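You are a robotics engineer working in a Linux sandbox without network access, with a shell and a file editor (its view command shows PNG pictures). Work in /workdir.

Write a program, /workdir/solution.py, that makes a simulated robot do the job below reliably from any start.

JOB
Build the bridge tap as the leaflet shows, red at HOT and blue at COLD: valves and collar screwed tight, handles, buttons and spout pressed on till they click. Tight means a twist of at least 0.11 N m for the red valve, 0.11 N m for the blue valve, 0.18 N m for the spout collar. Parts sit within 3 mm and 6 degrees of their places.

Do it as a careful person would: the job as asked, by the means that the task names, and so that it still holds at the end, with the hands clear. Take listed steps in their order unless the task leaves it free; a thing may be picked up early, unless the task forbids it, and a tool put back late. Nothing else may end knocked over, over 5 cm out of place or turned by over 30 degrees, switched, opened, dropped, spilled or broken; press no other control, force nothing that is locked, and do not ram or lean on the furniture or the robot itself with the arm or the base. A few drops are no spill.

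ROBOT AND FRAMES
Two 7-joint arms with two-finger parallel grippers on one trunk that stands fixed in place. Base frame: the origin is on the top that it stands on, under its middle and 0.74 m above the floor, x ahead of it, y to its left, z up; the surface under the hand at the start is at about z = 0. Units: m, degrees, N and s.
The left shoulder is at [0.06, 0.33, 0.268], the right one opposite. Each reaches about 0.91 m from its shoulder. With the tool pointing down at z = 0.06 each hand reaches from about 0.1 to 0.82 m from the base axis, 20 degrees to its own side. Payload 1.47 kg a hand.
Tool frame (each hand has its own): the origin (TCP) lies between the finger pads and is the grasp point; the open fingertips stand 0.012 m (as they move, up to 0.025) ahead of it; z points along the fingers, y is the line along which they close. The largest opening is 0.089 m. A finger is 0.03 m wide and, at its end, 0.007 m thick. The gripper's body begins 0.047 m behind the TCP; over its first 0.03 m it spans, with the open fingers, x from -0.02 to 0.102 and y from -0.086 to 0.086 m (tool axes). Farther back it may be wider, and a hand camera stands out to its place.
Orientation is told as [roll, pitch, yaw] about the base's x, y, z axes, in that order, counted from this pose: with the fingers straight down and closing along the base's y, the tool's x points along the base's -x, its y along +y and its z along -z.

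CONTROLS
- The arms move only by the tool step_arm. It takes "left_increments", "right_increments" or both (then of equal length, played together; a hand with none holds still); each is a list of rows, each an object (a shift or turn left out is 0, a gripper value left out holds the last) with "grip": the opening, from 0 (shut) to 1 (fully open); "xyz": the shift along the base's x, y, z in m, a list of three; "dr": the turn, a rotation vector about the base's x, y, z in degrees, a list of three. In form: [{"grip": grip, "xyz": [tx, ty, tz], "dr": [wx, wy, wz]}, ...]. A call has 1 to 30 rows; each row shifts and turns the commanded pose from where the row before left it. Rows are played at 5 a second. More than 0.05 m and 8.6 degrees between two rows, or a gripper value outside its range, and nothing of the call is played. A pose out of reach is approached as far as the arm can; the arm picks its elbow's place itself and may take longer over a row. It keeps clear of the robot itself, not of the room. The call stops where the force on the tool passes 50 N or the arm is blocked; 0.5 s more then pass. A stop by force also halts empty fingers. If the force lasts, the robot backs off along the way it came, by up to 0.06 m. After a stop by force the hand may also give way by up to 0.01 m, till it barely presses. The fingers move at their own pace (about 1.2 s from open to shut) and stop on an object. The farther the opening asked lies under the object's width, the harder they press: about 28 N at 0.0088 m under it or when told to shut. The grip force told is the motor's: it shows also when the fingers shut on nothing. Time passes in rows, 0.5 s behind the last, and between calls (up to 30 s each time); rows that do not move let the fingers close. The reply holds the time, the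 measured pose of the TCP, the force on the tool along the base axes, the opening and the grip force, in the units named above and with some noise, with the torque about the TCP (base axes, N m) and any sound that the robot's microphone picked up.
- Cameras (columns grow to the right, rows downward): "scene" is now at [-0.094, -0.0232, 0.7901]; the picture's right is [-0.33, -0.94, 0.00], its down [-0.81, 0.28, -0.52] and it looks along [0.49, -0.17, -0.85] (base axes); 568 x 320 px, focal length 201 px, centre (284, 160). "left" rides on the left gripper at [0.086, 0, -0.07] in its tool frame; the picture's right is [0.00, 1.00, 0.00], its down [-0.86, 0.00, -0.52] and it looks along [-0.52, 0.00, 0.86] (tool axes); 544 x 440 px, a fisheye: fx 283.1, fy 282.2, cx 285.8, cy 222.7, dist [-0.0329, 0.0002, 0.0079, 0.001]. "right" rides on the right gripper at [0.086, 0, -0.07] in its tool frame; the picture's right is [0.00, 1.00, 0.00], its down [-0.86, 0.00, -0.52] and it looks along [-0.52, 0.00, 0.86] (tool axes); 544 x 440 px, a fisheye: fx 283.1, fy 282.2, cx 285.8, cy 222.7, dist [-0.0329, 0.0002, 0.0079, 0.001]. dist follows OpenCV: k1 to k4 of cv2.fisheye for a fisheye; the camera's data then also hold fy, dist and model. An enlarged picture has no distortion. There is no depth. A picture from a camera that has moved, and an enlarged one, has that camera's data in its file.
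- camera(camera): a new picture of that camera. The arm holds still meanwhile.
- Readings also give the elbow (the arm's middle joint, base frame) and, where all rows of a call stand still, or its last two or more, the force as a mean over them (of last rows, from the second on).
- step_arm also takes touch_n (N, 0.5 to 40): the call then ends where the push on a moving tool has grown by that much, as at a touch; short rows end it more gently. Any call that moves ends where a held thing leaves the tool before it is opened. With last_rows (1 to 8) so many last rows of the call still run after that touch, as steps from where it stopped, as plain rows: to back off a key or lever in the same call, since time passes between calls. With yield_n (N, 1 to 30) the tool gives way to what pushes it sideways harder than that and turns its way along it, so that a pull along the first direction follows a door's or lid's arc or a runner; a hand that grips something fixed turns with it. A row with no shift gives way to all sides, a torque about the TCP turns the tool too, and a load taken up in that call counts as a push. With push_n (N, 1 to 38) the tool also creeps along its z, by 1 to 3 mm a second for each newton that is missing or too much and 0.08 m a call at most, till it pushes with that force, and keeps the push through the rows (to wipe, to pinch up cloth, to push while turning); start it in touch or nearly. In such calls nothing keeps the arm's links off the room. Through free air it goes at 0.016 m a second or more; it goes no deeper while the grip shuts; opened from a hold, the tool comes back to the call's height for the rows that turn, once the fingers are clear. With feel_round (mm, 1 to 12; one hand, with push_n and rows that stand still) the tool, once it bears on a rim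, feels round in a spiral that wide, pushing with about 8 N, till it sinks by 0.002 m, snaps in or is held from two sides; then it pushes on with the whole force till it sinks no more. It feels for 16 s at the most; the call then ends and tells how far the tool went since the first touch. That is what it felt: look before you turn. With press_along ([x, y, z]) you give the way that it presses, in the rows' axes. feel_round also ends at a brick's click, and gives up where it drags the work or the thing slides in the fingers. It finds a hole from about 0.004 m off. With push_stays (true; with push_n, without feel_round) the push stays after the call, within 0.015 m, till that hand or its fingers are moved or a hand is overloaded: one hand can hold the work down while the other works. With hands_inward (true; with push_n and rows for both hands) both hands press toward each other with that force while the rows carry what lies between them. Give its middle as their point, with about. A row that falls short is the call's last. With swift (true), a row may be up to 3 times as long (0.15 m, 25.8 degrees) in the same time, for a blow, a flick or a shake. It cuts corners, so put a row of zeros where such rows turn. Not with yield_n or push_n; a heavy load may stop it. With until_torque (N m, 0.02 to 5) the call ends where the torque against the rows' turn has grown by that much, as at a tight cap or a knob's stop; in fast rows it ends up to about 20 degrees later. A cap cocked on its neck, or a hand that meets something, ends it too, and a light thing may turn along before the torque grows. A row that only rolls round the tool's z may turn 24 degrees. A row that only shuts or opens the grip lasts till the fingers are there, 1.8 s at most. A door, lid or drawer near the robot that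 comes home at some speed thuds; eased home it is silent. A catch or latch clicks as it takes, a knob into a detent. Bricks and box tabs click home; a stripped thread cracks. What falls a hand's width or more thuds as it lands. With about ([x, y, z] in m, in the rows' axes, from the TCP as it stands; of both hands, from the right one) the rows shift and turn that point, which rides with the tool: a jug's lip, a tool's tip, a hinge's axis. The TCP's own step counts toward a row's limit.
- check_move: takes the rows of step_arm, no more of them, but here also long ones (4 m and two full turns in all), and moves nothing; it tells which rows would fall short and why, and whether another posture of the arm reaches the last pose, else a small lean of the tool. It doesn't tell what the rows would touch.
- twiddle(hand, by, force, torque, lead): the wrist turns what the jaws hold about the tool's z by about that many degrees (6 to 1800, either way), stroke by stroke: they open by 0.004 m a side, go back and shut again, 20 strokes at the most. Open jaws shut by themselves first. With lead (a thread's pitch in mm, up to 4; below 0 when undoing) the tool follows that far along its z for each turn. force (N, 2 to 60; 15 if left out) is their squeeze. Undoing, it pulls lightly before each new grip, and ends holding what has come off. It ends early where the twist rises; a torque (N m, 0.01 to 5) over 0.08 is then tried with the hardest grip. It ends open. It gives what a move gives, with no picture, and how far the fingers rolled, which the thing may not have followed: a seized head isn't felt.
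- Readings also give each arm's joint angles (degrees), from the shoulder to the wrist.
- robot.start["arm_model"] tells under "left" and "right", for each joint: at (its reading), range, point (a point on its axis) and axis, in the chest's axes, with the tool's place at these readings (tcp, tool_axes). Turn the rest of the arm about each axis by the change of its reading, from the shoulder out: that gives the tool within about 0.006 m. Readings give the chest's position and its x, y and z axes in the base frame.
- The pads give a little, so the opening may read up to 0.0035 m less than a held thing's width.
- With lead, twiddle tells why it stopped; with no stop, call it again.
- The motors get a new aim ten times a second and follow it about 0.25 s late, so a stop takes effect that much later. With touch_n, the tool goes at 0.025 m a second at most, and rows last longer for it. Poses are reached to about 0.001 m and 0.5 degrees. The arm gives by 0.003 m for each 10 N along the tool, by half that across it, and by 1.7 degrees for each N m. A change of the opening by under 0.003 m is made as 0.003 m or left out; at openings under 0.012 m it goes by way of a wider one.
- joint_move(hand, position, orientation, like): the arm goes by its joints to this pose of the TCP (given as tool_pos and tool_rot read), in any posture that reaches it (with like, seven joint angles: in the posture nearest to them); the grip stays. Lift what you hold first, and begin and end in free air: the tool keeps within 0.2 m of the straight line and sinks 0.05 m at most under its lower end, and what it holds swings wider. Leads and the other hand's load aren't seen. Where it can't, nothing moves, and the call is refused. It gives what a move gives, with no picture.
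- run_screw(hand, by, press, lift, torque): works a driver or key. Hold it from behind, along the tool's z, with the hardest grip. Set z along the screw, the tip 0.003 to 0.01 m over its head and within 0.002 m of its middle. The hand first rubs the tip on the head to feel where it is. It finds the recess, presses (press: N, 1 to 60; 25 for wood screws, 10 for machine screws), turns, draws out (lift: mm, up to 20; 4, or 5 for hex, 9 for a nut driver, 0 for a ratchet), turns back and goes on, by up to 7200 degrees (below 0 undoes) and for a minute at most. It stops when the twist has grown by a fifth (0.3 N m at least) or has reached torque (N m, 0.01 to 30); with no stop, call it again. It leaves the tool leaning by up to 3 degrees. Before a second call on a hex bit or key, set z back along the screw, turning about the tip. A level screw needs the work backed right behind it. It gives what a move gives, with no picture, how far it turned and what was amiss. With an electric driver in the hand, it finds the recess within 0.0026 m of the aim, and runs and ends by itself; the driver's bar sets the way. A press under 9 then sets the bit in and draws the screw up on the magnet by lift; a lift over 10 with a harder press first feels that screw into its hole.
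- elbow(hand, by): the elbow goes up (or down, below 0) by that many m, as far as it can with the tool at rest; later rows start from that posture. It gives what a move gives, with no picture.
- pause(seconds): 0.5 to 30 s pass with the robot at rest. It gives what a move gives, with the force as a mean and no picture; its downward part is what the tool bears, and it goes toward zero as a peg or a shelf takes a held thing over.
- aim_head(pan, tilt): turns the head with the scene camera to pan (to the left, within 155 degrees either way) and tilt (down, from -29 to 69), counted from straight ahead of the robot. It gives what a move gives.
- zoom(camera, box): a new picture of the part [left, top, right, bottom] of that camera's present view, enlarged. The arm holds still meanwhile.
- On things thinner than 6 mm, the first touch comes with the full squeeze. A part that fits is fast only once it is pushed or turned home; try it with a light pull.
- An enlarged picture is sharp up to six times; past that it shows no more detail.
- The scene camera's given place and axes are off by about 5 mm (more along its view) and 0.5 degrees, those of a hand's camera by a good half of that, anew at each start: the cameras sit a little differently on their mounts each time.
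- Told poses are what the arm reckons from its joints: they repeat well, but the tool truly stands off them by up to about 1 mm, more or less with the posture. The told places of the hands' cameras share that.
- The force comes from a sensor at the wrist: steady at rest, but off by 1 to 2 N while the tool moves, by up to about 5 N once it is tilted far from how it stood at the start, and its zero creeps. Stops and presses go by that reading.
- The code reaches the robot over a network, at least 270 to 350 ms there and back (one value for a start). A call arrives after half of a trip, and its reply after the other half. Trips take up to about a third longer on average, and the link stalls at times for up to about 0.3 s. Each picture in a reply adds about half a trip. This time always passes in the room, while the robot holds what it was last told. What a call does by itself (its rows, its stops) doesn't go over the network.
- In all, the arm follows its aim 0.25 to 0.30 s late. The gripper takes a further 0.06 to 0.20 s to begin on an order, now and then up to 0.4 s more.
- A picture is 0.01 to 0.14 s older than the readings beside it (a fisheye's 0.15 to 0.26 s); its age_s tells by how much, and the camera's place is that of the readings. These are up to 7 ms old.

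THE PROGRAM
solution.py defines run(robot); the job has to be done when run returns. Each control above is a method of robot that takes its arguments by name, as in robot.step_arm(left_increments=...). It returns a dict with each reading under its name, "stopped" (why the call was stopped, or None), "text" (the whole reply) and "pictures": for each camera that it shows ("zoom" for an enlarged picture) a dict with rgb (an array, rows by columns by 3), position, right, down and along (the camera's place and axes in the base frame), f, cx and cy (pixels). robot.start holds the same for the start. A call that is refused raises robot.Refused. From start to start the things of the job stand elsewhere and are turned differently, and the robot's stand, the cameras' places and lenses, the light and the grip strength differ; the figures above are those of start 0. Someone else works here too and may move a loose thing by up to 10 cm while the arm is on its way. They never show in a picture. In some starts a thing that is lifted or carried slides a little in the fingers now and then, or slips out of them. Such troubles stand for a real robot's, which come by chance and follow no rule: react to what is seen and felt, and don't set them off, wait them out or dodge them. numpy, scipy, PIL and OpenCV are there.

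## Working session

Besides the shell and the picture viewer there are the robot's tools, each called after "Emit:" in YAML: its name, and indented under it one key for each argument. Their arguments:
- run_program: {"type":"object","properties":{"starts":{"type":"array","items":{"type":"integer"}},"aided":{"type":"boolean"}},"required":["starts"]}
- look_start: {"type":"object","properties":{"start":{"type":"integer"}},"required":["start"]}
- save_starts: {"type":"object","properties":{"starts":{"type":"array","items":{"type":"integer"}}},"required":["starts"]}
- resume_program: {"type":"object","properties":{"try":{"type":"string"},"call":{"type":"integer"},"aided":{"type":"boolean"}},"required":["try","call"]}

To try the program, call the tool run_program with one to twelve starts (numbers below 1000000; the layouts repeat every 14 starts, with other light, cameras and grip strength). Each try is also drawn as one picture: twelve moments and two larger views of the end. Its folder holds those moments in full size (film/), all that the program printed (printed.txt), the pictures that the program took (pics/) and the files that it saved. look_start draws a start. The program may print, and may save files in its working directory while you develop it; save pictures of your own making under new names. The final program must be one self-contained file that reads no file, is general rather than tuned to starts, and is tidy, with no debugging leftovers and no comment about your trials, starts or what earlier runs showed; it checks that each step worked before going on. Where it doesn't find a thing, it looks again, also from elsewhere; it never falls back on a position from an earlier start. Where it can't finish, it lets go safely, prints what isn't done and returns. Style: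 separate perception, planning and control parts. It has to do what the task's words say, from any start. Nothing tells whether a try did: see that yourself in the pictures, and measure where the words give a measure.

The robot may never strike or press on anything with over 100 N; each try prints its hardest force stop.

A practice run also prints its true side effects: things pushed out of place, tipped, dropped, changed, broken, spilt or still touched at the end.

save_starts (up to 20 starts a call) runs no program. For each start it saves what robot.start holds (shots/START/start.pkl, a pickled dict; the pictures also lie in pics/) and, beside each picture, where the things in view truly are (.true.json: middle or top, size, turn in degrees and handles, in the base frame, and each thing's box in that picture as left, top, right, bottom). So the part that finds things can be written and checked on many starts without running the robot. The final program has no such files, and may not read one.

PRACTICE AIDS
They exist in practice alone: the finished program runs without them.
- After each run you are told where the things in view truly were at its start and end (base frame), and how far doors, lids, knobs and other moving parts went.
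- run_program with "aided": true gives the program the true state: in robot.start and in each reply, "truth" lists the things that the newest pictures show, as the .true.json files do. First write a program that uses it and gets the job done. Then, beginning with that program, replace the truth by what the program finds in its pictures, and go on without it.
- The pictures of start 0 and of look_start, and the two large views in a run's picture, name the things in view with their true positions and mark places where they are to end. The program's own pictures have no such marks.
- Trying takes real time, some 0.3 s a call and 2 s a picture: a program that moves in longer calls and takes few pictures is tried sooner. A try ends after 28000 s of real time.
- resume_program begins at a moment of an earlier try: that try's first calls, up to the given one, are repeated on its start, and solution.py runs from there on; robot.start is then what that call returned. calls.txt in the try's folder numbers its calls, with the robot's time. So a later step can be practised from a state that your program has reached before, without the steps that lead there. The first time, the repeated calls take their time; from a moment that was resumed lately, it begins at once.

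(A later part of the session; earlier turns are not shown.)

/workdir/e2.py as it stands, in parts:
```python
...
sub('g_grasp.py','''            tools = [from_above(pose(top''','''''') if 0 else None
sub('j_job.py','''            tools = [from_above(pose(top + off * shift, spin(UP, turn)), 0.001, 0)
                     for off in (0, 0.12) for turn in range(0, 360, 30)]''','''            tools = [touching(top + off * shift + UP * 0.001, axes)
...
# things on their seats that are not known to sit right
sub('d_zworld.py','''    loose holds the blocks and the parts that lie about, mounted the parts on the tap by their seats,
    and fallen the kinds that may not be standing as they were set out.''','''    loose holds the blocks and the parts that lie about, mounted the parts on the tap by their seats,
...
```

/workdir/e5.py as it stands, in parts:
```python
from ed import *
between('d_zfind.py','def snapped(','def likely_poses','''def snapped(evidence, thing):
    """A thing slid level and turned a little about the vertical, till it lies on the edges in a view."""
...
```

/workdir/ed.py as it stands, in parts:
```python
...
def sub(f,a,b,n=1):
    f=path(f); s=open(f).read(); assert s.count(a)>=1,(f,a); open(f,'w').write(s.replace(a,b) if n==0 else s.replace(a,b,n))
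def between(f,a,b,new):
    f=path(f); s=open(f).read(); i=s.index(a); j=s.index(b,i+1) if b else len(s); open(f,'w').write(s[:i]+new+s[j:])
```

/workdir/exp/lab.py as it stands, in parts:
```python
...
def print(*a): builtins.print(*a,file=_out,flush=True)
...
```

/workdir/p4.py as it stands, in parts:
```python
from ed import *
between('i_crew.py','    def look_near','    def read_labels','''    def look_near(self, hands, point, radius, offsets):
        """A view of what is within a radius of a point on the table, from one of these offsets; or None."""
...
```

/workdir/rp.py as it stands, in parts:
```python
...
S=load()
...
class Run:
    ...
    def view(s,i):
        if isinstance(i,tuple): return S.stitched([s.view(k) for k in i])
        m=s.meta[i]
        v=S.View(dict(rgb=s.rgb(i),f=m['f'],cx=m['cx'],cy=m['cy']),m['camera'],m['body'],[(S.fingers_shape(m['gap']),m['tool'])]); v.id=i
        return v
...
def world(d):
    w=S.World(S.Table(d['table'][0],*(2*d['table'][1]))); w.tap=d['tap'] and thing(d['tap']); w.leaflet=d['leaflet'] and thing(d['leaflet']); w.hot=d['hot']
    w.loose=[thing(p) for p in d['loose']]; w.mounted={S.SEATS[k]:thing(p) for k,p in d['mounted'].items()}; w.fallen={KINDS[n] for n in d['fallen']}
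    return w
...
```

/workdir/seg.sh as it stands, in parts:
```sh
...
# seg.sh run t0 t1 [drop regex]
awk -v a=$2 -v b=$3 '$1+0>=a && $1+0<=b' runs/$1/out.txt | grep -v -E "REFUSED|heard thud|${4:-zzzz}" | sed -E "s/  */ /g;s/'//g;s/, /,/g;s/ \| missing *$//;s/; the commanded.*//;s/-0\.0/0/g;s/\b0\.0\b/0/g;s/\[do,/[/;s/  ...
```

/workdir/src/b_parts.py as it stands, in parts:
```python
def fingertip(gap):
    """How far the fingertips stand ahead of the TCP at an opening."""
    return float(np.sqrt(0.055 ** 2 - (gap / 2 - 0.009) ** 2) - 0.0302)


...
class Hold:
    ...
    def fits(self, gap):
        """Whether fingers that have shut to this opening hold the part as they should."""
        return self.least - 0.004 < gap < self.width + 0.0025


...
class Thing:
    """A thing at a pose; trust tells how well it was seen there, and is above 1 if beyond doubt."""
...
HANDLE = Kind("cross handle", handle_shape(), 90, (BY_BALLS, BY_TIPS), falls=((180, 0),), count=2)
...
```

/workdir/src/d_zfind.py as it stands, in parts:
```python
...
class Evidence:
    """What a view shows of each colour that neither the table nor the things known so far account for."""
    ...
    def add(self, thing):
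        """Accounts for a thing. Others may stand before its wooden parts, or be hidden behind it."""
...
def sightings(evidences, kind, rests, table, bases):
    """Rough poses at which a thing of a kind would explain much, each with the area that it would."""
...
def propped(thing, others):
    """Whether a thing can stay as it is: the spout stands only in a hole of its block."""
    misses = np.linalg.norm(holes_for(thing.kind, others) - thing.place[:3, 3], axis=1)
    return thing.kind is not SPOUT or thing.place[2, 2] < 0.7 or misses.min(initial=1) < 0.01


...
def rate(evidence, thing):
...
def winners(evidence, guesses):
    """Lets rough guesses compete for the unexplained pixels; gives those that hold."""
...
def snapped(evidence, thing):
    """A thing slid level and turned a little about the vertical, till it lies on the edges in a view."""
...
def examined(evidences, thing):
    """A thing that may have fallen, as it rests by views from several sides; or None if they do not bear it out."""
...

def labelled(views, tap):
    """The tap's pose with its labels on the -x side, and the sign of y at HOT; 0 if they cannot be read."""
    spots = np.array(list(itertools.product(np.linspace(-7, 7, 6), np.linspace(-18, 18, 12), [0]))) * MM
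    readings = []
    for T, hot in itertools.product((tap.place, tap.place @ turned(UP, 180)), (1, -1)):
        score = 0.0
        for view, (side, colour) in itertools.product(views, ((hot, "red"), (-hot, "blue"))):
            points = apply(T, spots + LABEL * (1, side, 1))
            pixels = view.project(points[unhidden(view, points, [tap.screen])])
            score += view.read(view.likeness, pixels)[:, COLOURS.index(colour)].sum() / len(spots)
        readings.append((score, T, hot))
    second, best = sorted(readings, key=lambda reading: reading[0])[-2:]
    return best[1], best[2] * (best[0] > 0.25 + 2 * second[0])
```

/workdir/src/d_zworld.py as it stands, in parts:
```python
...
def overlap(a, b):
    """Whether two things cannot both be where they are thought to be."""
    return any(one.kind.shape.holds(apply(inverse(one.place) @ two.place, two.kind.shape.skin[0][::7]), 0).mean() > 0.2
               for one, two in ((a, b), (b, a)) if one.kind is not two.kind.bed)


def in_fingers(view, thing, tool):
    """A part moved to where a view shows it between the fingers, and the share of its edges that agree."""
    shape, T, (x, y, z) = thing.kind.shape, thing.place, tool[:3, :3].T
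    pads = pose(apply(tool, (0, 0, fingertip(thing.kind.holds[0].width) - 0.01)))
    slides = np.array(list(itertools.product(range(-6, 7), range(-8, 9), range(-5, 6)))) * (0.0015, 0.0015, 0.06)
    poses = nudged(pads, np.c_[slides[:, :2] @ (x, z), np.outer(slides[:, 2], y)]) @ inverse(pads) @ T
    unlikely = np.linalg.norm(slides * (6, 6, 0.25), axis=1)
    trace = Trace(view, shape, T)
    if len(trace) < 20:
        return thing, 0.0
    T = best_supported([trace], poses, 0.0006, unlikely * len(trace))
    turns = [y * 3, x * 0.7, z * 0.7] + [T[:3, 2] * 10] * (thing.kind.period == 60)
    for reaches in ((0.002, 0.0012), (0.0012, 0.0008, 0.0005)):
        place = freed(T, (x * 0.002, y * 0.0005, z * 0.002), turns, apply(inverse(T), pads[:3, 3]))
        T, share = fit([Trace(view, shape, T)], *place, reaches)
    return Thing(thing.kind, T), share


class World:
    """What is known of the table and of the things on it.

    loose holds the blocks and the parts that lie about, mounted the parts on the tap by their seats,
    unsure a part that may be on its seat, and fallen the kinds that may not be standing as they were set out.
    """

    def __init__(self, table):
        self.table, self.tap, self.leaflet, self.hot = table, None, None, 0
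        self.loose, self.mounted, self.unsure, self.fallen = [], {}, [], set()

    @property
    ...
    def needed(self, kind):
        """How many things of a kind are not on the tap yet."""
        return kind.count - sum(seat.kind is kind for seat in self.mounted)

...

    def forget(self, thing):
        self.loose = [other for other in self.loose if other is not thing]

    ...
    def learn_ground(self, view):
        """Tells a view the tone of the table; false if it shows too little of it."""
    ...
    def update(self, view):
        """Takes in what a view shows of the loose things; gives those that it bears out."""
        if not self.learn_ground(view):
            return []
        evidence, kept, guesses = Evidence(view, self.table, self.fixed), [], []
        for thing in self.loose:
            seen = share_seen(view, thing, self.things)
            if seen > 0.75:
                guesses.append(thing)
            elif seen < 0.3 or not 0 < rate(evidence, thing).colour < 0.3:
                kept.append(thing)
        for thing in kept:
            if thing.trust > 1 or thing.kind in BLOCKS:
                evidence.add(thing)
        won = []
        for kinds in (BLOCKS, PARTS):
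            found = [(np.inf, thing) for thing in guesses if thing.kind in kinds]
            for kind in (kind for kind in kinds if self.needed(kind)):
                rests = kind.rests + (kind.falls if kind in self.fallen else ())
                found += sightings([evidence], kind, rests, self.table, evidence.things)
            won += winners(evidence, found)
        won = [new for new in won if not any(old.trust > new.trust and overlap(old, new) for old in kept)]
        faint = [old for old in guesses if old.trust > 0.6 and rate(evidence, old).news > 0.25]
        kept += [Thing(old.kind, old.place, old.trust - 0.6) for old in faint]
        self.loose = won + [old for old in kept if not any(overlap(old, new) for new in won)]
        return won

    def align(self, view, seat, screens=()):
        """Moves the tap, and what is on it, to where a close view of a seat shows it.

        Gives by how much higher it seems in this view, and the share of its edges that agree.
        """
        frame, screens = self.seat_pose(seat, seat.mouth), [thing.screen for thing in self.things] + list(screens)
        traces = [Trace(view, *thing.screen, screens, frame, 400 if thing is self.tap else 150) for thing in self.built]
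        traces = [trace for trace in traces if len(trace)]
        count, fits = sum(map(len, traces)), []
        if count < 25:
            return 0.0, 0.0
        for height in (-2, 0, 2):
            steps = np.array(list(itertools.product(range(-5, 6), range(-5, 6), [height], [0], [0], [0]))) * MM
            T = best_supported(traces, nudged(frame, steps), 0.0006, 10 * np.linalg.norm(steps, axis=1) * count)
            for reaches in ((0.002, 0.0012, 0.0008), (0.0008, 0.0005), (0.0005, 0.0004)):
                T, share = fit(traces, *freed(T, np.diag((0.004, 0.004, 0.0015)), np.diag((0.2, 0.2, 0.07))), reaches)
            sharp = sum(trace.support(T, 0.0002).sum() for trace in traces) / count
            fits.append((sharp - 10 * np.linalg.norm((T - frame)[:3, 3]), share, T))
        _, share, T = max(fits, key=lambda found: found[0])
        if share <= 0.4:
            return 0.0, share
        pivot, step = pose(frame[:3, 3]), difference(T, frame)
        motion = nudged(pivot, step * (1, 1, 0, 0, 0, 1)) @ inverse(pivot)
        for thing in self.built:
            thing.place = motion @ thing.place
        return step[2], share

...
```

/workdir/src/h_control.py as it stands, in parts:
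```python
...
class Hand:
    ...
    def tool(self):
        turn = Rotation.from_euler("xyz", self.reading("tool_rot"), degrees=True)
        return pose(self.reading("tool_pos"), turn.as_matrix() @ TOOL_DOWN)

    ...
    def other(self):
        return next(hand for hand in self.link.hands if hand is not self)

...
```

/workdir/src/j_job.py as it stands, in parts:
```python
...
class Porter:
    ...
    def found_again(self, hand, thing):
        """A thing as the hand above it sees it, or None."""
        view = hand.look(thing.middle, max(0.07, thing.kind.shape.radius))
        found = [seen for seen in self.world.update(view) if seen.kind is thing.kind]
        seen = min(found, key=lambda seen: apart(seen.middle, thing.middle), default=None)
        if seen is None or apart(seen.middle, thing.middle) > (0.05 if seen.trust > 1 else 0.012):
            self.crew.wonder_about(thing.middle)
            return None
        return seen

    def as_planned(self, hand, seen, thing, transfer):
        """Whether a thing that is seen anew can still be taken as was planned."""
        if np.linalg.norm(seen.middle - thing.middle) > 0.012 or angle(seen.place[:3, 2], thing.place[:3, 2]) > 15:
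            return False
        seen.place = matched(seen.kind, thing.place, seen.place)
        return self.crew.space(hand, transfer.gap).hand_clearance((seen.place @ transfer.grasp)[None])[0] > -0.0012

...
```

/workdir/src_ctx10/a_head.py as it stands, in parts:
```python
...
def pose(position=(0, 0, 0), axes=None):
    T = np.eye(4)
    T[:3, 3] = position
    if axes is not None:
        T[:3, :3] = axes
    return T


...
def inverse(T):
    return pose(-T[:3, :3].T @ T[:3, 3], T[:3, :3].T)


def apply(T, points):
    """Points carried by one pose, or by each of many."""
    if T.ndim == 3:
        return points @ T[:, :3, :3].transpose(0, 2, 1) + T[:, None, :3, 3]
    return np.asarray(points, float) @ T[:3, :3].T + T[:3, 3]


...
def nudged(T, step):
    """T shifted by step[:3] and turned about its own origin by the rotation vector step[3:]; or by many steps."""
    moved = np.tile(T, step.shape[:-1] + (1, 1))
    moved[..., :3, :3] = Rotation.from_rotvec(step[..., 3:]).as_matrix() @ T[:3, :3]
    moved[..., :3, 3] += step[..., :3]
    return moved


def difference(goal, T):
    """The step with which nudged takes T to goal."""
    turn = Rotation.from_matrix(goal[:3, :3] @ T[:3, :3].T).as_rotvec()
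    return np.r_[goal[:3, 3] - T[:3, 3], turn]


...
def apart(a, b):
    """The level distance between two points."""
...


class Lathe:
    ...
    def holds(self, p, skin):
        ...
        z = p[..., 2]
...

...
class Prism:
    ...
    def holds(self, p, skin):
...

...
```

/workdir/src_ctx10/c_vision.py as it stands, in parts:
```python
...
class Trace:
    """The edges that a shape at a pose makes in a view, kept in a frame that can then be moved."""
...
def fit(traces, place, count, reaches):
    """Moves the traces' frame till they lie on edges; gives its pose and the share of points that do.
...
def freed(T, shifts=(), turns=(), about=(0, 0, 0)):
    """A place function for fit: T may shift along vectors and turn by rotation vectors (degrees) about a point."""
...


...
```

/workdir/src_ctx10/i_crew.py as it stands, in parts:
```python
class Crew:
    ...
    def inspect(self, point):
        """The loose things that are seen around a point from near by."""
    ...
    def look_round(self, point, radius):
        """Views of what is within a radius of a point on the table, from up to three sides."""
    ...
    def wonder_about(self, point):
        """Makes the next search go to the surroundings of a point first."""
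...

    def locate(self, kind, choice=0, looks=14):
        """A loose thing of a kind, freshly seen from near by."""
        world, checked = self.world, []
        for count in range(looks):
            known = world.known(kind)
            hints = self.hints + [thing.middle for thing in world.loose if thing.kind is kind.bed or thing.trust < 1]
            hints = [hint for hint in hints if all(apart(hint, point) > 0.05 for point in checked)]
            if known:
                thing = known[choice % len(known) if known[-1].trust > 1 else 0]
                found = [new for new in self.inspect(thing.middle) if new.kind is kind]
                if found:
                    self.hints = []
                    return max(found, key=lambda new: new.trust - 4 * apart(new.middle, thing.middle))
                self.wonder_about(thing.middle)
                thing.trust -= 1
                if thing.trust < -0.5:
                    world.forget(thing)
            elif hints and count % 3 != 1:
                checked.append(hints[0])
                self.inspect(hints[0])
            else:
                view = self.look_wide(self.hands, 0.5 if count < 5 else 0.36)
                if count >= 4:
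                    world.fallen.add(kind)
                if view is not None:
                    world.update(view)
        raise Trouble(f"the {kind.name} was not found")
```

View /workdir/m.png

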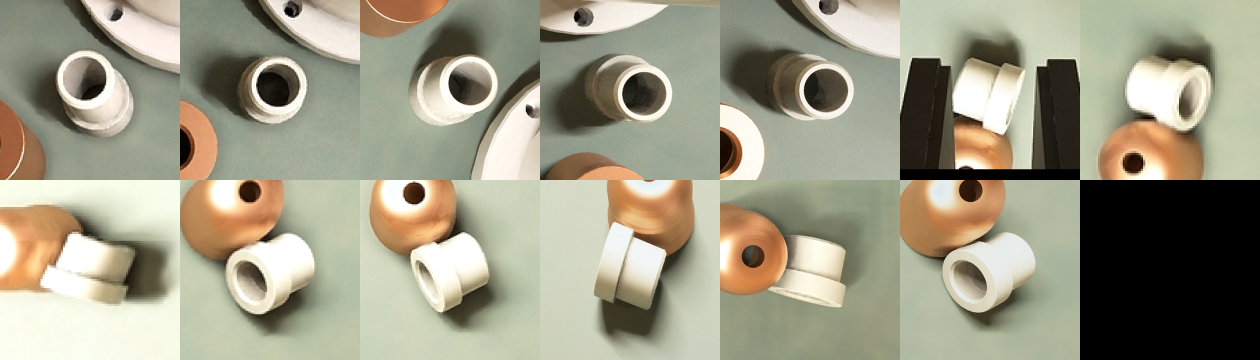

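```bash
cd /workdir; export OMP_NUM_THREADS=1 OPENBLAS_NUM_THREADS=1; cat > e6.py <<'EOF'
from ed import *
sub('d_zworld.py','''            won += winners(evidence, found)
''','''            won += winners(evidence, found)
        for kind in (kind for kind in PARTS if kind in self.fallen and kind.falls):
            if sum(thing.kind is kind for thing in evidence.things) < self.needed(kind) + self.count(kind):
                won += strays(evidence, kind, self.table)
''') if 0 else None
sub('d_zworld.py','''            won += winners(evidence, found)
''','''            won += winners(evidence, found)
        for kind in (kind for kind in PARTS if kind in self.fallen and kind.falls):
            if sum(thing.kind is kind for thing in evidence.things) < kind.count:
                won += strays(evidence, kind, self.table)
''')
sub('d_zfind.py','def labelled(','''def strays(evidence, kind, table):
    """A fallen thing of a kind, found by its edges where its colour is left unexplained; as a list of one or none."""
    tried = []
    for _, guess in sightings([evidence], kind, kind.rests + kind.falls, table, evidence.things):
        if len(tried) < 4 and all(apart(guess.middle, point) > 0.01 for point in tried):
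            tried.append(guess.middle)
            thing = examined([evidence], guess)
            if thing and rate(evidence, thing).good and propped(thing, evidence.things):
                thing.trust = 0.7
                evidence.add(thing)
                return [thing]
    return []


def labelled(''')
sub('d_zworld.py','''    def align(self, view''','''    def reconsider(self, views, thing):
        """Puts in the place of a thing that may have fallen what close views make of it; gives that, or None.

        It takes views from several sides to tell how the thing rests: a single one only tells where.
        """
        self.loose = [other for other in self.loose if other.kind is not thing.kind or not overlap(other, thing)]
        evidences, new = [Evidence(view, self.table, self.things) for view in views if self.learn_ground(view)], None
        if len(views) > 1 and evidences:
            new = examined(evidences, thing)
        elif evidences:
            new = snapped(evidences[0], thing)
            new.trust, new = thing.trust, new if rate(evidences[0], new).fair else None
        self.loose += [new] if new else []
        return new

    def align(self, view''')
sub('d_zworld.py','''            new = snapped(evidences[0], thing)
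            new.trust, new = thing.trust, new if rate(evidences[0], new).fair else None
''','''            new = snapped(evidences[0], thing)
            new = Thing(new.kind, new.place, thing.trust) if rate(evidences[0], new).fair else None
''')
sub('d_zworld.py','''    def forget(self, thing):''','''    def upset(self, thing):
        """Whether a thing may be resting in a way that one view cannot tell from another."""
        return thing.kind in self.fallen and bool(thing.kind.falls)

    def forget(self, thing):''')
sub('i_crew.py','''                found = [new for new in self.inspect(thing.middle) if new.kind is kind]
                if found:
                    self.hints = []
                    return max(found, key=lambda new: new.trust - 4 * apart(new.middle, thing.middle))
''','''                found = self.verify(thing)
                if found:
                    self.hints = []
                    return found
''')
sub('i_crew.py','''    def locate(self''','''    def verify(self, thing):
        """A thing as it is seen from near by, and from several sides if it may have fallen; or None."""
        found = [new for new in self.inspect(thing.middle) if new.kind is thing.kind]
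        best = max(found, key=lambda new: new.trust - 4 * apart(new.middle, thing.middle), default=None)
        if not self.world.upset(thing):
            return best
        best = best or thing
        return self.world.reconsider(self.look_round(best.middle, thing.kind.shape.radius + 0.035), best)

    def locate(self''')
between('j_job.py','''        found = [seen for seen in self.world.update(view)''','''    def as_planned''','''        if self.world.upset(thing):
            seen = self.world.reconsider([view], thing)
        else:
            found = [seen for seen in self.world.update(view) if seen.kind is thing.kind]
            seen = min(found, key=lambda seen: apart(seen.middle, thing.middle), default=None)
        if seen is None or apart(seen.middle, thing.middle) > (0.05 if seen.trust > 1 else 0.012):
            self.crew.wonder_about(thing.middle)
            return None
        return seen

''')
between('d_zworld.py','def in_fingers(','class World','''def in_fingers(view, thing, tool):
    """A part moved to where a view shows it between the fingers, and the share of its edges that agree.

    It has most likely kept its pose, but it may have slid and swung about the pads, and rolled a little.
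    """
    shape, (x, y, z), guesses, fits = thing.kind.shape, tool[:3, :3].T, [], []
    pads = pose(apply(tool, (0, 0, fingertip(thing.kind.holds[0].width) - 0.01)))
    slides = np.array(list(itertools.product(range(-6, 7), range(-8, 9), range(-1, 2)))) * (0.0015, 0.0015, 0.06)
    motions = nudged(pads, np.c_[slides[:, :2] @ (x, z), np.outer(slides[:, 2], y)]) @ inverse(pads)
    for swing, roll in itertools.product(range(-60, 61, 10), (0, -6, 6, -12, 12) if thing.kind is HANDLE else (0,)):
        T = nudged(pads, np.r_[0, 0, 0, np.radians(swing * y + roll * x)]) @ inverse(pads) @ thing.place
        trace, unlikely = Trace(view, shape, T, most=120), 0.003 * min(np.hypot(swing, roll), 25)
        if len(trace) >= 20:
            support = trace.support(motions @ T, 0.0006).mean(1) - np.linalg.norm(slides * (6, 6, 0.1), axis=1)
            guesses.append((support.max() - unlikely, unlikely, motions[support.argmax()] @ T))
    for _, unlikely, T in sorted(guesses, key=lambda guess: -guess[0])[:4]:
        turns = [y * 3, x * (2 if thing.kind is HANDLE else 0.7), z * 0.7] + [T[:3, 2] * 10] * (thing.kind.period == 60)
        for reaches in ((0.002, 0.0012), (0.0012, 0.0008, 0.0005)):
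            trace = Trace(view, shape, T)
            place = freed(T, (x * 0.002, y * 0.0005, z * 0.002), turns, apply(inverse(T), pads[:3, 3]))
            T, share = fit([trace], *place, reaches)
        step = difference(T @ pose(shape.middle), thing.place @ pose(shape.middle))
        unlikely = 0.003 * min(np.degrees(np.linalg.norm(step[3:])), 25) + 4 * min(np.linalg.norm(step[:3]), 0.012)
        fits.append((trace.support(T, 0.0004).mean() - unlikely if len(trace) else 0.0, share, T))
    _, share, T = max(fits, key=lambda found: found[0], default=(0.0, 0.0, thing.place))
    return Thing(thing.kind, T), share


''')
sub('d_zworld.py','''            guesses.append((support.max() - unlikely, unlikely, motions[support.argmax()] @ T))
    for _, unlikely, T in''','''            guesses.append((support.max() - unlikely, motions[support.argmax()] @ T))
    for _, T in''')
EOF
PYTHONPATH=/workdir python3 e6.py; ./mk.sh; python3 t40.py | cut -c1-30,70- | grep "^1[02]" | awk '{print $NF}' | tr '\n' ' '; cat > t41.py <<'EOF'
from rp import *
import time
np.set_printoptions(precision=0,suppress=True)
n=0;t0=time.time()
for name in sys.argv[1:]:
    r=Run(name); old={}
    for l in open(r.dir+'/out.txt'):
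        m=re.match(r' *[\d.]+ +held (\d+) \[(.*)\]\[(.*)\] ([\d.]+)',l)
        if m: old.setdefault(int(m[1]),(np.array((m[2]+' '+m[3]).split(),float),float(m[4])))
    for e in r.events:
        if e['kind']!='held': continue
        v=r.view(e['view']); tool=v.screens[0][1]; th=thing(e['thing']); new,sh=S.in_fingers(v,th,tool); n+=1
        d=S.difference(S.inverse(tool)@new.place,S.inverse(tool)@th.place)*np.repeat((1000,57.3),3); o,osh=old[e['view']]
        if np.abs(d-o)[:3].max()>0.8 or np.abs(d-o)[3:].max()>2.5 or sh<0.55: print(name[-2:],e['view'],th.kind.name[-6:],np.round(o).astype(int).tolist(),osh,'->',np.round(d).astype(int).tolist(),'%.2f'%sh,flush=True)
print(n,time.time()-t0)
EOF
(python3 t41.py 030_start3{0,2,3,4,5} > /tmp/a.txt & python3 t41.py 030_start3{6,7,8,9} 030_start4{0,1} > /tmp/b.txt; wait); cat /tmp/a.txt /tmp/b.txt | sed 's/, /,/g'
```

```text
bush')] bush')] bush')] bush')] bush')] bush')] bush')] [] bush')] bush')] 0 bush')] bush')] 30 77 button [-1,0,1,0,0,0] 0.73 -> [0,0,0,0,0,0] 0.81
30 84 button [-2,0,1,0,-2,0] 0.66 -> [0,0,0,0,0,0] 0.82
32 26  valve [-1,0,1,1,-1,0] 0.66 -> [-1,0,2,-2,-1,-1] 0.65
32 71 button [-1,0,6,0,0,0] 0.66 -> [0,0,5,0,1,0] 0.69
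32 78 button [1,0,0,0,-1,0] 0.64 -> [1,0,-1,0,2,0] 0.61
32 83 button [-2,0,2,0,-7,0] 0.5 -> [-1,0,1,0,-3,0] 0.52
32 84 button [-2,0,2,0,0,0] 0.49 -> [0,0,1,0,10,0] 0.50
32 85 button [-1,0,2,0,0,0] 0.54 -> [0,0,1,0,10,0] 0.53
32 86 button [0,0,0,0,1,0] 0.45 -> [-3,0,1,0,-10,0] 0.33
32 87 button [0,0,0,0,1,0] 0.47 -> [1,0,0,0,7,0] 0.49
32 88 button [0,0,0,0,0,0] 0.59 -> [2,0,0,0,10,0] 0.51
32 89 button [0,0,0,0,0,0] 0.56 -> [2,0,0,0,10,0] 0.56
32 93 button [0,0,1,0,0,0] 0.56 -> [1,0,0,0,0,0] 0.60
32 95 button [-1,0,1,0,0,0] 0.54 -> [0,0,0,0,0,0] 0.62
32 122  spout [0,0,1,0,0,0] 0.72 -> [-3,0,5,0,-6,0] 0.54
33 18  valve [0,0,0,0,0,3] 0.6 -> [-1,0,1,0,-1,2] 0.67
33 45 shroud [-3,0,6,0,11,0] 0.5 -> [0,0,0,0,0,0] 0.91
33 46 shroud [-3,0,2,0,0,0] 0.69 -> [3,0,-6,0,-11,0] 0.92
33 50 shroud [-1,0,0,0,4,0] 0.35 -> [0,0,0,0,0,0] 0.83
33 52 shroud [4,0,1,0,-18,0] 0.58 -> [0,0,0,0,0,0] 0.79
33 53 shroud [2,0,-4,0,0,0] 0.47 -> [-4,0,-1,0,18,0] 0.81
33 54 shroud [2,0,-3,0,0,0] 0.48 -> [-4,0,-2,0,18,0] 0.82
33 55 shroud [2,0,-4,0,0,0] 0.48 -> [-4,0,-2,0,18,0] 0.81
33 56 shroud [1,0,-1,0,0,0] 0.46 -> [-4,0,-1,0,18,0] 0.83
33 63 shroud [2,0,-7,0,-20,0] 0.85 -> [1,0,-7,0,-23,0] 0.71
33 64 shroud [0,0,0,0,0,0] 0.85 -> [-1,0,0,0,-3,0] 0.69
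33 69 shroud [-2,0,1,0,4,0] 0.54 -> [0,0,1,0,0,0] 0.86
33 70 shroud [5,0,0,0,2,0] 0.49 -> [6,0,0,0,-1,0] 0.83
33 77 handle [0,0,0,0,-1,0] 0.4 -> [0,-1,0,5,0,0] 0.88
33 78 handle [0,0,0,0,-1,0] 0.45 -> [0,-1,0,5,0,0] 0.87
33 79 handle [0,0,0,0,-1,0] 0.43 -> [0,-1,0,5,0,0] 0.84
33 80 handle [-1,0,0,0,-5,0] 0.5 -> [0,-1,0,5,0,0] 0.85
33 101 handle [-1,0,2,0,0,0] 0.39 -> [0,1,0,-6,-1,0] 0.80
33 102 handle [-1,0,1,0,1,0] 0.41 -> [0,1,0,-6,-1,0] 0.82
33 103 handle [-1,0,1,0,1,0] 0.42 -> [0,1,0,-6,-1,0] 0.82
33 104 handle [-1,0,1,0,1,0] 0.46 -> [0,1,0,-6,-1,0] 0.85
33 133 button [0,0,0,0,0,0] 0.79 -> [1,0,0,0,3,0] 0.76
33 162  spout [0,0,0,0,0,0] 0.64 -> [2,0,-2,0,3,0] 0.82
35 29  valve [-2,0,0,0,0,0] 0.37 -> [-2,0,0,0,0,0] 0.37
35 30  valve [-2,0,0,0,0,0] 0.39 -> [-2,0,0,0,0,0] 0.39
35 81 button [-1,0,1,0,0,0] 0.75 -> [0,0,0,0,0,0] 0.80
254 186.67745757102966
36 31  valve [0,0,0,0,-1,0] 0.48 -> [0,0,0,0,-1,0] 0.48
36 47  valve [0,0,0,0,-2,0] 0.47 -> [7,0,-5,0,-2,0] 0.47
36 48  valve [0,0,-1,0,-2,0] 0.52 -> [7,0,-6,0,-3,0] 0.38
36 66 shroud [0,0,0,0,0,0] 0.75 -> [0,0,1,0,3,0] 0.58
36 67 shroud [0,0,0,0,0,0] 0.68 -> [0,0,1,0,3,0] 0.61
36 84 button [-1,0,1,0,0,0] 0.79 -> [0,0,0,0,0,0] 0.80
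36 99 button [-1,0,1,0,0,0] 0.66 -> [0,0,-1,0,-1,0] 0.73
36 100 button [0,0,0,0,0,0] 0.72 -> [1,0,-1,0,-1,0] 0.72
36 103 button [0,0,1,0,0,0] 0.67 -> [1,0,-1,0,-3,0] 0.78
36 104 button [-1,0,1,0,1,0] 0.63 -> [0,0,-1,0,-1,0] 0.73
36 107 button [0,0,0,0,0,0] 0.59 -> [0,0,1,0,-2,0] 0.75
36 108 button [0,0,0,0,0,0] 0.58 -> [0,0,0,0,-3,0] 0.75
36 112 button [0,0,0,0,0,0] 0.64 -> [2,0,-2,0,-4,0] 0.77
36 115 button [0,0,1,0,0,0] 0.67 -> [1,0,-1,0,-1,0] 0.72
36 116 button [0,0,0,0,1,0] 0.64 -> [0,0,-1,0,-1,0] 0.69
36 119 button [0,0,1,0,0,0] 0.65 -> [1,0,-1,0,-1,0] 0.75
36 120 button [-1,0,2,0,1,0] 0.68 -> [0,0,1,0,-4,0] 0.67
36 123 button [-1,0,2,0,0,0] 0.51 -> [0,0,1,0,-2,0] 0.71
36 124 button [0,0,0,0,0,0] 0.65 -> [1,0,-1,0,-4,0] 0.70
36 132 button [-2,0,2,0,0,0] 0.75 -> [0,0,-1,0,-2,0] 0.73
36 133 button [0,0,0,0,1,0] 0.73 -> [1,0,-1,0,-1,0] 0.64
36 136 button [0,0,1,0,0,0] 0.63 -> [1,0,-1,0,-3,0] 0.73
36 137 button [-1,0,1,0,1,0] 0.68 -> [0,0,-1,0,-1,0] 0.67
36 140 button [-2,0,2,0,1,0] 0.56 -> [0,0,1,0,-2,0] 0.72
36 141 button [0,0,0,0,0,0] 0.66 -> [1,0,-1,0,-4,0] 0.67
36 144 button [0,0,1,0,-1,0] 0.55 -> [0,0,0,0,-2,0] 0.75
36 148 button [-2,0,2,0,-2,0] 0.71 -> [0,0,-1,0,-1,0] 0.71
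36 149 button [0,0,0,0,1,0] 0.71 -> [1,0,-1,0,0,0] 0.71
36 152 button [0,0,1,0,0,0] 0.65 -> [1,0,-1,0,-1,0] 0.73
36 153 button [-1,0,1,0,1,0] 0.7 -> [1,0,-1,0,-3,0] 0.73
36 156 button [-2,0,2,0,0,0] 0.64 -> [0,0,0,0,-2,0] 0.73
37 132  valve [0,0,1,0,-1,0] 0.43 -> [0,0,1,0,-1,0] 0.43
37 133  valve [0,0,1,0,-1,0] 0.48 -> [0,0,1,0,-1,0] 0.48
37 171 handle [0,0,0,0,-2,0] 0.46 -> [0,-1,0,3,0,0] 0.80
37 172 handle [0,0,0,0,0,0] 0.42 -> [0,-1,0,5,0,0] 0.89
38 67 button [-1,0,1,0,-1,0] 0.75 -> [0,0,0,0,0,0] 0.79
39 66 handle [0,0,0,0,0,0] 0.36 -> [0,1,0,-6,0,0] 0.84
39 67 handle [0,0,0,0,0,0] 0.42 -> [0,1,0,-6,0,0] 0.85
39 68 handle [0,0,0,0,0,0] 0.38 -> [0,1,0,-6,0,0] 0.83
39 69 handle [0,0,0,0,0,0] 0.38 -> [0,1,0,-6,0,0] 0.89
39 74 handle [0,0,0,0,0,0] 0.43 -> [0,-1,0,5,-1,0] 0.74
39 75 handle [0,0,0,0,0,0] 0.45 -> [0,-1,0,6,0,0] 0.81
39 76 handle [0,0,0,0,0,0] 0.39 -> [0,-1,0,5,-1,0] 0.78
39 77 handle [0,0,1,0,2,0] 0.45 -> [0,-1,0,6,0,0] 0.86
39 98 button [0,0,2,0,-2,0] 0.67 -> [0,0,1,0,-2,0] 0.89
40 25  valve [-1,0,0,0,0,0] 0.44 -> [-1,0,0,0,0,0] 0.44
40 30  valve [8,1,-6,0,2,0] 0.49 -> [5,1,-3,0,-25,0] 0.53
40 31  valve [4,0,-3,0,-6,0] 0.28 -> [1,0,2,0,-59,0] 0.36
40 42  valve [-1,0,1,0,0,0] 0.52 -> [0,1,0,1,0,0] 0.77
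40 47  valve [-2,0,0,1,0,0] 0.48 -> [-2,0,0,1,0,0] 0.48
40 48  valve [-2,0,0,0,0,0] 0.45 -> [-2,0,0,1,0,0] 0.45
40 86 handle [-2,0,-5,0,-15,0] 0.32 -> [-6,0,-11,0,-36,0] 0.89
40 87 handle [-2,0,-5,0,-15,0] 0.33 -> [-6,0,-11,0,-36,0] 0.91
40 88 handle [-2,0,-5,0,-15,0] 0.38 -> [-6,0,-11,0,-36,0] 0.90
40 89 handle [-2,0,-5,0,-12,0] 0.33 -> [-6,0,-11,0,-36,0] 0.93
40 101 handle [-3,0,1,0,0,0] 0.74 -> [-2,0,0,-1,0,0] 0.82
40 115 button [-4,0,3,0,-3,0] 0.56 -> [-2,0,1,0,-1,0] 0.77
40 117 button [-1,0,0,0,-3,0] 0.52 -> [0,0,0,0,0,0] 0.84
41 70 handle [0,0,0,0,8,0] 0.45 -> [0,-2,-1,12,0,0] 0.87
41 71 handle [1,0,0,0,9,0] 0.42 -> [0,-2,-1,12,0,0] 0.87
41 72 handle [1,0,0,0,9,0] 0.42 -> [0,-2,-1,12,0,0] 0.88
41 73 handle [0,0,0,0,0,0] 0.34 -> [0,-3,-1,12,0,0] 0.89
41 85 button [-1,0,1,0,0,0] 0.75 -> [0,0,0,0,0,0] 0.72
41 100 n bush [-1,0,-3,0,-1,0] 0.78 -> [-3,0,-1,0,-3,0] 0.54
280 202.85695934295654
```

```bash
cd /workdir && wc -l src/*.py && cat mk.sh && cat exp/debug.py && ls
```

```text
   285 src/a_head.py
   241 src/b_parts.py
    50 src/b_room.py
   273 src/c_vision.py
    37 src/d_table.py
   329 src/d_zfind.py
   239 src/d_zworld.py
   202 src/e_arm.py
   139 src/f_plan.py
   215 src/g_grasp.py
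    47 src/g_look.py
   237 src/h_control.py
   179 src/i_crew.py
   473 src/j_job.py
  2946 total
#!/bin/bash
cd /workdir; cat src/*.py "$@" > solution.py; python3 -m pyflakes solution.py 2>/dev/null | grep -v "redefinition of unused '_'"; python3 -c "compile(open('solution.py').read(),'s','exec')"


# ---- development logging (not part of the final program) ----
import pickle, time, builtins, traceback
np.set_printoptions(precision=4, suppress=True, linewidth=220)
_out = open('out.txt', 'w'); _D = dict(views=[], events=[], link=None, zooms=0)
def _log(*a): builtins.print('%6.1f' % (_D['link'].readings['t'] if _D['link'] else 0), *a, file=_out, flush=True)
def _mm(v): return '[' + ' '.join('%.1f' % (1000 * x) for x in np.ravel(v)) + ']'
def _step(a, b): d = difference(a, b); return _mm(d[:3]) + '[' + ' '.join('%.1f' % x for x in np.degrees(d[3:])) + ']'
def _pack(t): return (t.kind.name, t.place.copy(), t.trust)
def _state(w): return dict(table=(w.table.place, w.table.half), tap=w.tap and _pack(w.tap), leaflet=w.leaflet and _pack(w.leaflet), hot=w.hot, loose=[_pack(t) for t in w.loose], mounted={SEATS.index(s): _pack(t) for s, t in w.mounted.items()}, fallen=[k.name for k in w.fallen])
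def _event(kind, **k): _D['events'].append(dict(kind=kind, t=_D['link'].readings['t'], **k))
def _wrap(owner, name):
    def deco(f):
        old = getattr(owner, name) if owner else globals()[name]
        new = lambda *a, **k: f(old, *a, **k)
        setattr(owner, name, new) if owner else globals().__setitem__(name, new)
    return deco
_calls = open('moves.txt', 'w')
@_wrap(Link, 'call')
def _(old, s, name, **k):
    _D['link'] = s; _D['n'] = _D.get('n', 0) + 1
    try: r = old(s, name, **k)
    except Refusal as e: _log('REFUSED', str(e)[:200]); raise
    if name == 'zoom': _D['zooms'] += 1
    elif name == 'camera': pass
    else:
        h = k.get('hand') or ('left' if 'left_increments' in k else 'right'); rows = k.get(h + '_increments')
        builtins.print(_D['n'], r['t'], name[:4], h[0], (len(rows), {a: np.round(b, 4).tolist() for a, b in rows[0].items()}) if rows else np.round(k.get('like', [])), {a: b for a, b in k.items() if a in ('touch_n', 'until_torque', 'feel_round', 'push_n')} or '', '|', r[h + '_tool_pos'], r[h + '_tool_rot'], 'lag', _step(next(x for x in s.hands if x.side == h).tool, next(x for x in s.hands if x.side == h).target), 'F', r[h + '_contact_force'], 'M', r[h + '_moment'], r[h + '_finger_gap'], r[h + '_grasp_force'], np.round(r[h + '_joint angles']), r.get('heard') or '', (r['stopped'] or '')[:150], file=_calls, flush=True)
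        if r.get('heard'): _log('   heard', r['heard'], 'F', r[h + '_contact_force'])
        if r['stopped'] and not any(w in r['stopped'] for w in ('as was asked', 'push on')): _log('   stopped', _D['n'], r['stopped'][:170])
    return r
@_wrap(Hand, 'zoom')
def _(old, s, *a):
    v = old(s, *a); v.id = _D['zooms']
    _D['views'].append(dict(id=v.id, f=v.f, cx=v.centre[0] + .5, cy=v.centre[1] + .5, camera=v.camera, body=v.body, tool=v.screens[0][1], gap=s.gap, hand=s.side, t=s.link.readings['t'])); return v
@_wrap(None, 'stitched')
def _(old, views): v = old(views); v.id = tuple(x.id for x in views); return v
@_wrap(None, 'true_mount')
def _(old, mount, shots): m, share = old(mount, shots); _log('mount', _step(m, mount), '%.2f' % share); return m, share
@_wrap(World, 'find_fixtures')
def _(old, w, views): old(w, views); _log('fixtures', w.tap and (_mm(w.tap.place[:2, 3]), round(heading(w.tap.place[:3, 0]), 1), w.hot), w.leaflet and _mm(w.leaflet.place[:2, 3]))
@_wrap(World, 'update')
def _(old, w, view):
    _event('update', view=view.id, world=_state(w)); t = time.process_time(); won = old(w, view)
    _log(' view', view.id, '%.1fs' % (time.process_time() - t), ', '.join('%s%s %.2f' % (t.kind.name.replace('index ', '').replace('swan neck ', ''), '' if usual(t) else '(fallen)', t.trust) for t in won), '| missing', [k.name for k in w.missing()] or ''); return won
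@_wrap(None, 'in_fingers')
def _(old, view, thing, tool):
    _event('held', view=view.id, thing=_pack(thing)); new, share = old(view, thing, tool)
    _log('  held', view.id, _step(inverse(tool) @ new.place, inverse(tool) @ thing.place), '%.2f' % share); return new, share
@_wrap(World, 'align')
def _(old, w, view, seat, screens=()):
    _event('align', view=view.id, world=_state(w), seat=SEATS.index(seat), screens=[p for _, p in screens]); a = w.seat_pose(seat, 0); rise, share = old(w, view, seat, screens)
    _log('  align', view.id, _mm((w.seat_pose(seat, 0) - a)[:2, 3]), '->', _mm(w.seat_pose(seat, 0)[:2, 3]), 'yaw %.2f rise %.1f share %.2f' % (heading(w.tap.place[:3, 0]), rise * 1000, share)); return rise, share
@_wrap(World, 'on_seat')
def _(old, w, view, seat, rise):
    _event('on_seat', view=view.id, world=_state(w), seat=SEATS.index(seat), rise=rise); _D['sup'] = []; t = old(w, view, seat, rise)
    _log('  on_seat', view.id, _step(t.place, w.seat_pose(seat, seat.home)) if t else None, ' '.join('%.2f' % s for s in _D['sup'])); return t
@_wrap(World, 'best_on_seat')
def _(old, *a): t, s = old(*a); _D['sup'].append(s); return t, s
@_wrap(World, 'bareness')
def _(old, *a): s = old(*a); _D['sup'].append(s); return s
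@_wrap(Step, 'do')
def _(old, f): _D['world'] = f.world; _D['seat'] = f.seat; _log('=====', f.seat.name, 'call', _D['n']); return old(f)
@_wrap(Step, 'choose')
def _(old, f, thing):
    t = time.process_time(); h, tr, d = old(f, thing)
    if h is None: _log(' NO PLAN', _mm(thing.middle), '%.1fs' % (time.process_time() - t))
    else: _log(' plan', _mm(thing.middle), 'tilt %.0f' % angle(thing.place[:3, 2], UP), h.side, 'direct' if d else 'RELAY>%.0f' % angle(tr.goals[0, :3, 2], UP), 'cost %.1f gap %.1f lean %.0f/%.0f' % (tr.cost, tr.gap * 1000, angle((thing.place @ tr.grasp)[:3, 2], -UP), angle(tr.grasp[:3, 2], -UP)), '%.1fs' % (time.process_time() - t))
    return h, tr, d
@_wrap(Porter, 'found_again')
def _(old, f, h, thing):
    seen = old(f, h, thing); seen or _log(' NOT THERE'); return seen
@_wrap(Porter, 'as_planned')
def _(old, f, h, seen, thing, tr):
    ok = old(f, h, seen, thing, tr); _log(' again' if ok else ' NOT AS PLANNED', _step(seen.place, thing.place)); return ok
@_wrap(Porter, 'pick')
def _(old, f, h, thing, tr): old(f, h, thing, tr); _log(' picked gap', h.gap, h.reading('grasp_force'))
@_wrap(World, 'read_labels')
def _(old, w, views): old(w, views); _log('labels', w.hot)
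@_wrap(Hand, 'lower')
def _(old, h, depth):
    z, a, n = h.force, h.held.place[:3, 3], _D['n']; ok = old(h, depth); b = h.held.place[:3, 3]; c = (h.tool @ h.mount)[:3, 3]
    _log(' lower' if ok else ' STUCK', h.side[0], 'steps', _D['n'] - n - 1, 'foot', _mm(b), 'off', _mm((b - _D['world'].seat_pose(_D['seat'], _D['seat'].carried)[:3, 3]) @ spin(UP, heading(b - c))), 'F', np.round((h.force - z) @ spin(UP, heading(b - c)), 1)); return ok
@_wrap(Hand, 'press')
def _(old, h, zero):
    n, a = h.link.clicks, h.tool[:3, 3]; ok = old(h, zero); _log(' pressed' if h.link.clicks > n else ' NO CLICK' if ok else ' NO TOUCH', 'from z', _mm(a[2]), 'by', _mm(h.tool[:3, 3] - a)); return ok
@_wrap(Hand, 'swing')
def _(old, h, q):
    ok = old(h, q)
    if not ok: _log('STRAYED', h.side, np.round(q), np.round(h.joints))
    return ok
@_wrap(Space, 'route')
def _(old, s, a, b, rng):
    t = time.process_time(); way = old(s, a, b, rng); t = time.process_time() - t
    if way is None or t > 3: _log('NOWAY' if way is None else ' slow route', np.round(a), np.round(b), '%.1fs' % t, s.clearance(np.array([a, b])))
    return way
@_wrap(Step, 'stroke')
def _(old, f, h, stroke):
    went = old(f, h, stroke)
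    if f.tight: _log(' tight after %.0f' % f.screwed, 'M', h.reading('moment'), 'F', h.force, h.gap, h.side)
    return went
@_wrap(Porter, 'recover')
def _(old, f):
    import sys; e = sys.exc_info(); _log('TROUBLE', e[1], [x.name for x in traceback.extract_tb(e[2]) if x.name not in ('_', '<lambda>')], 'call', _D['n']); _D['troubles'] = _D.get('troubles', 0) + 1
    if _D['troubles'] > 8: raise SystemError('too many troubles')
    return old(f)
_run = run
def run(robot):
    try: _run(robot)
    except Exception: _log(traceback.format_exc()); builtins.print('CRASH', traceback.format_exc()[-300:])
    finally:
        _log('END troubles', _D.get('troubles', 0), 'MB', __import__('resource').getrusage(0).ru_maxrss // 1024, 'cpu %.0f' % time.process_time()); pickle.dump(dict(views=_D['views'], events=_D['events']), open('log.pkl', 'wb'))
P_cam.pkl
P_tool.pkl
c1.py
c2.py
c3.py
c4.py
c5.py
calib.py
carve.py
carve2.py
crop.py
ctx.sh
dev.py
ds.py
e1.py
e2.py
e3.py
e4.py
e5.py
e6.py
ed.py
exp
fix.pkl
held.py
jm.pkl
jm.py
lay.py
lg.sh
m.png
m1.png
m2.png
mk.sh
mock.py
mont.py
mounts.pkl
mv.sh
o1.txt
o2.txt
ov.py
p.out
p.prof
p1.py
p2.py
p3.py
p4.py
pics
r1.pkl
r2.pkl
rp.py
runs
seg.sh
shots
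solution.py
src
src_ctx10
src_ctx3
src_ctx5
src_ctx6
src_ctx7
src_ctx8
start0
t1.py
t10.py
t11.py
t12.py
t13.py
t14.py
t2.py
t20.py
t21.py
t22.py
t23.py
t24.py
t25.py
t26.py
t27.py
t28.py
t29.py
t3.py
t30.py
t31.py
t32.py
t33.py
t34.py
t35.py
t36.py
t37.py
t38.py
t39.py
t4.py
t40.py
t41.py
t5.py
t6.py
t7.py
t8.py
t9.py
```

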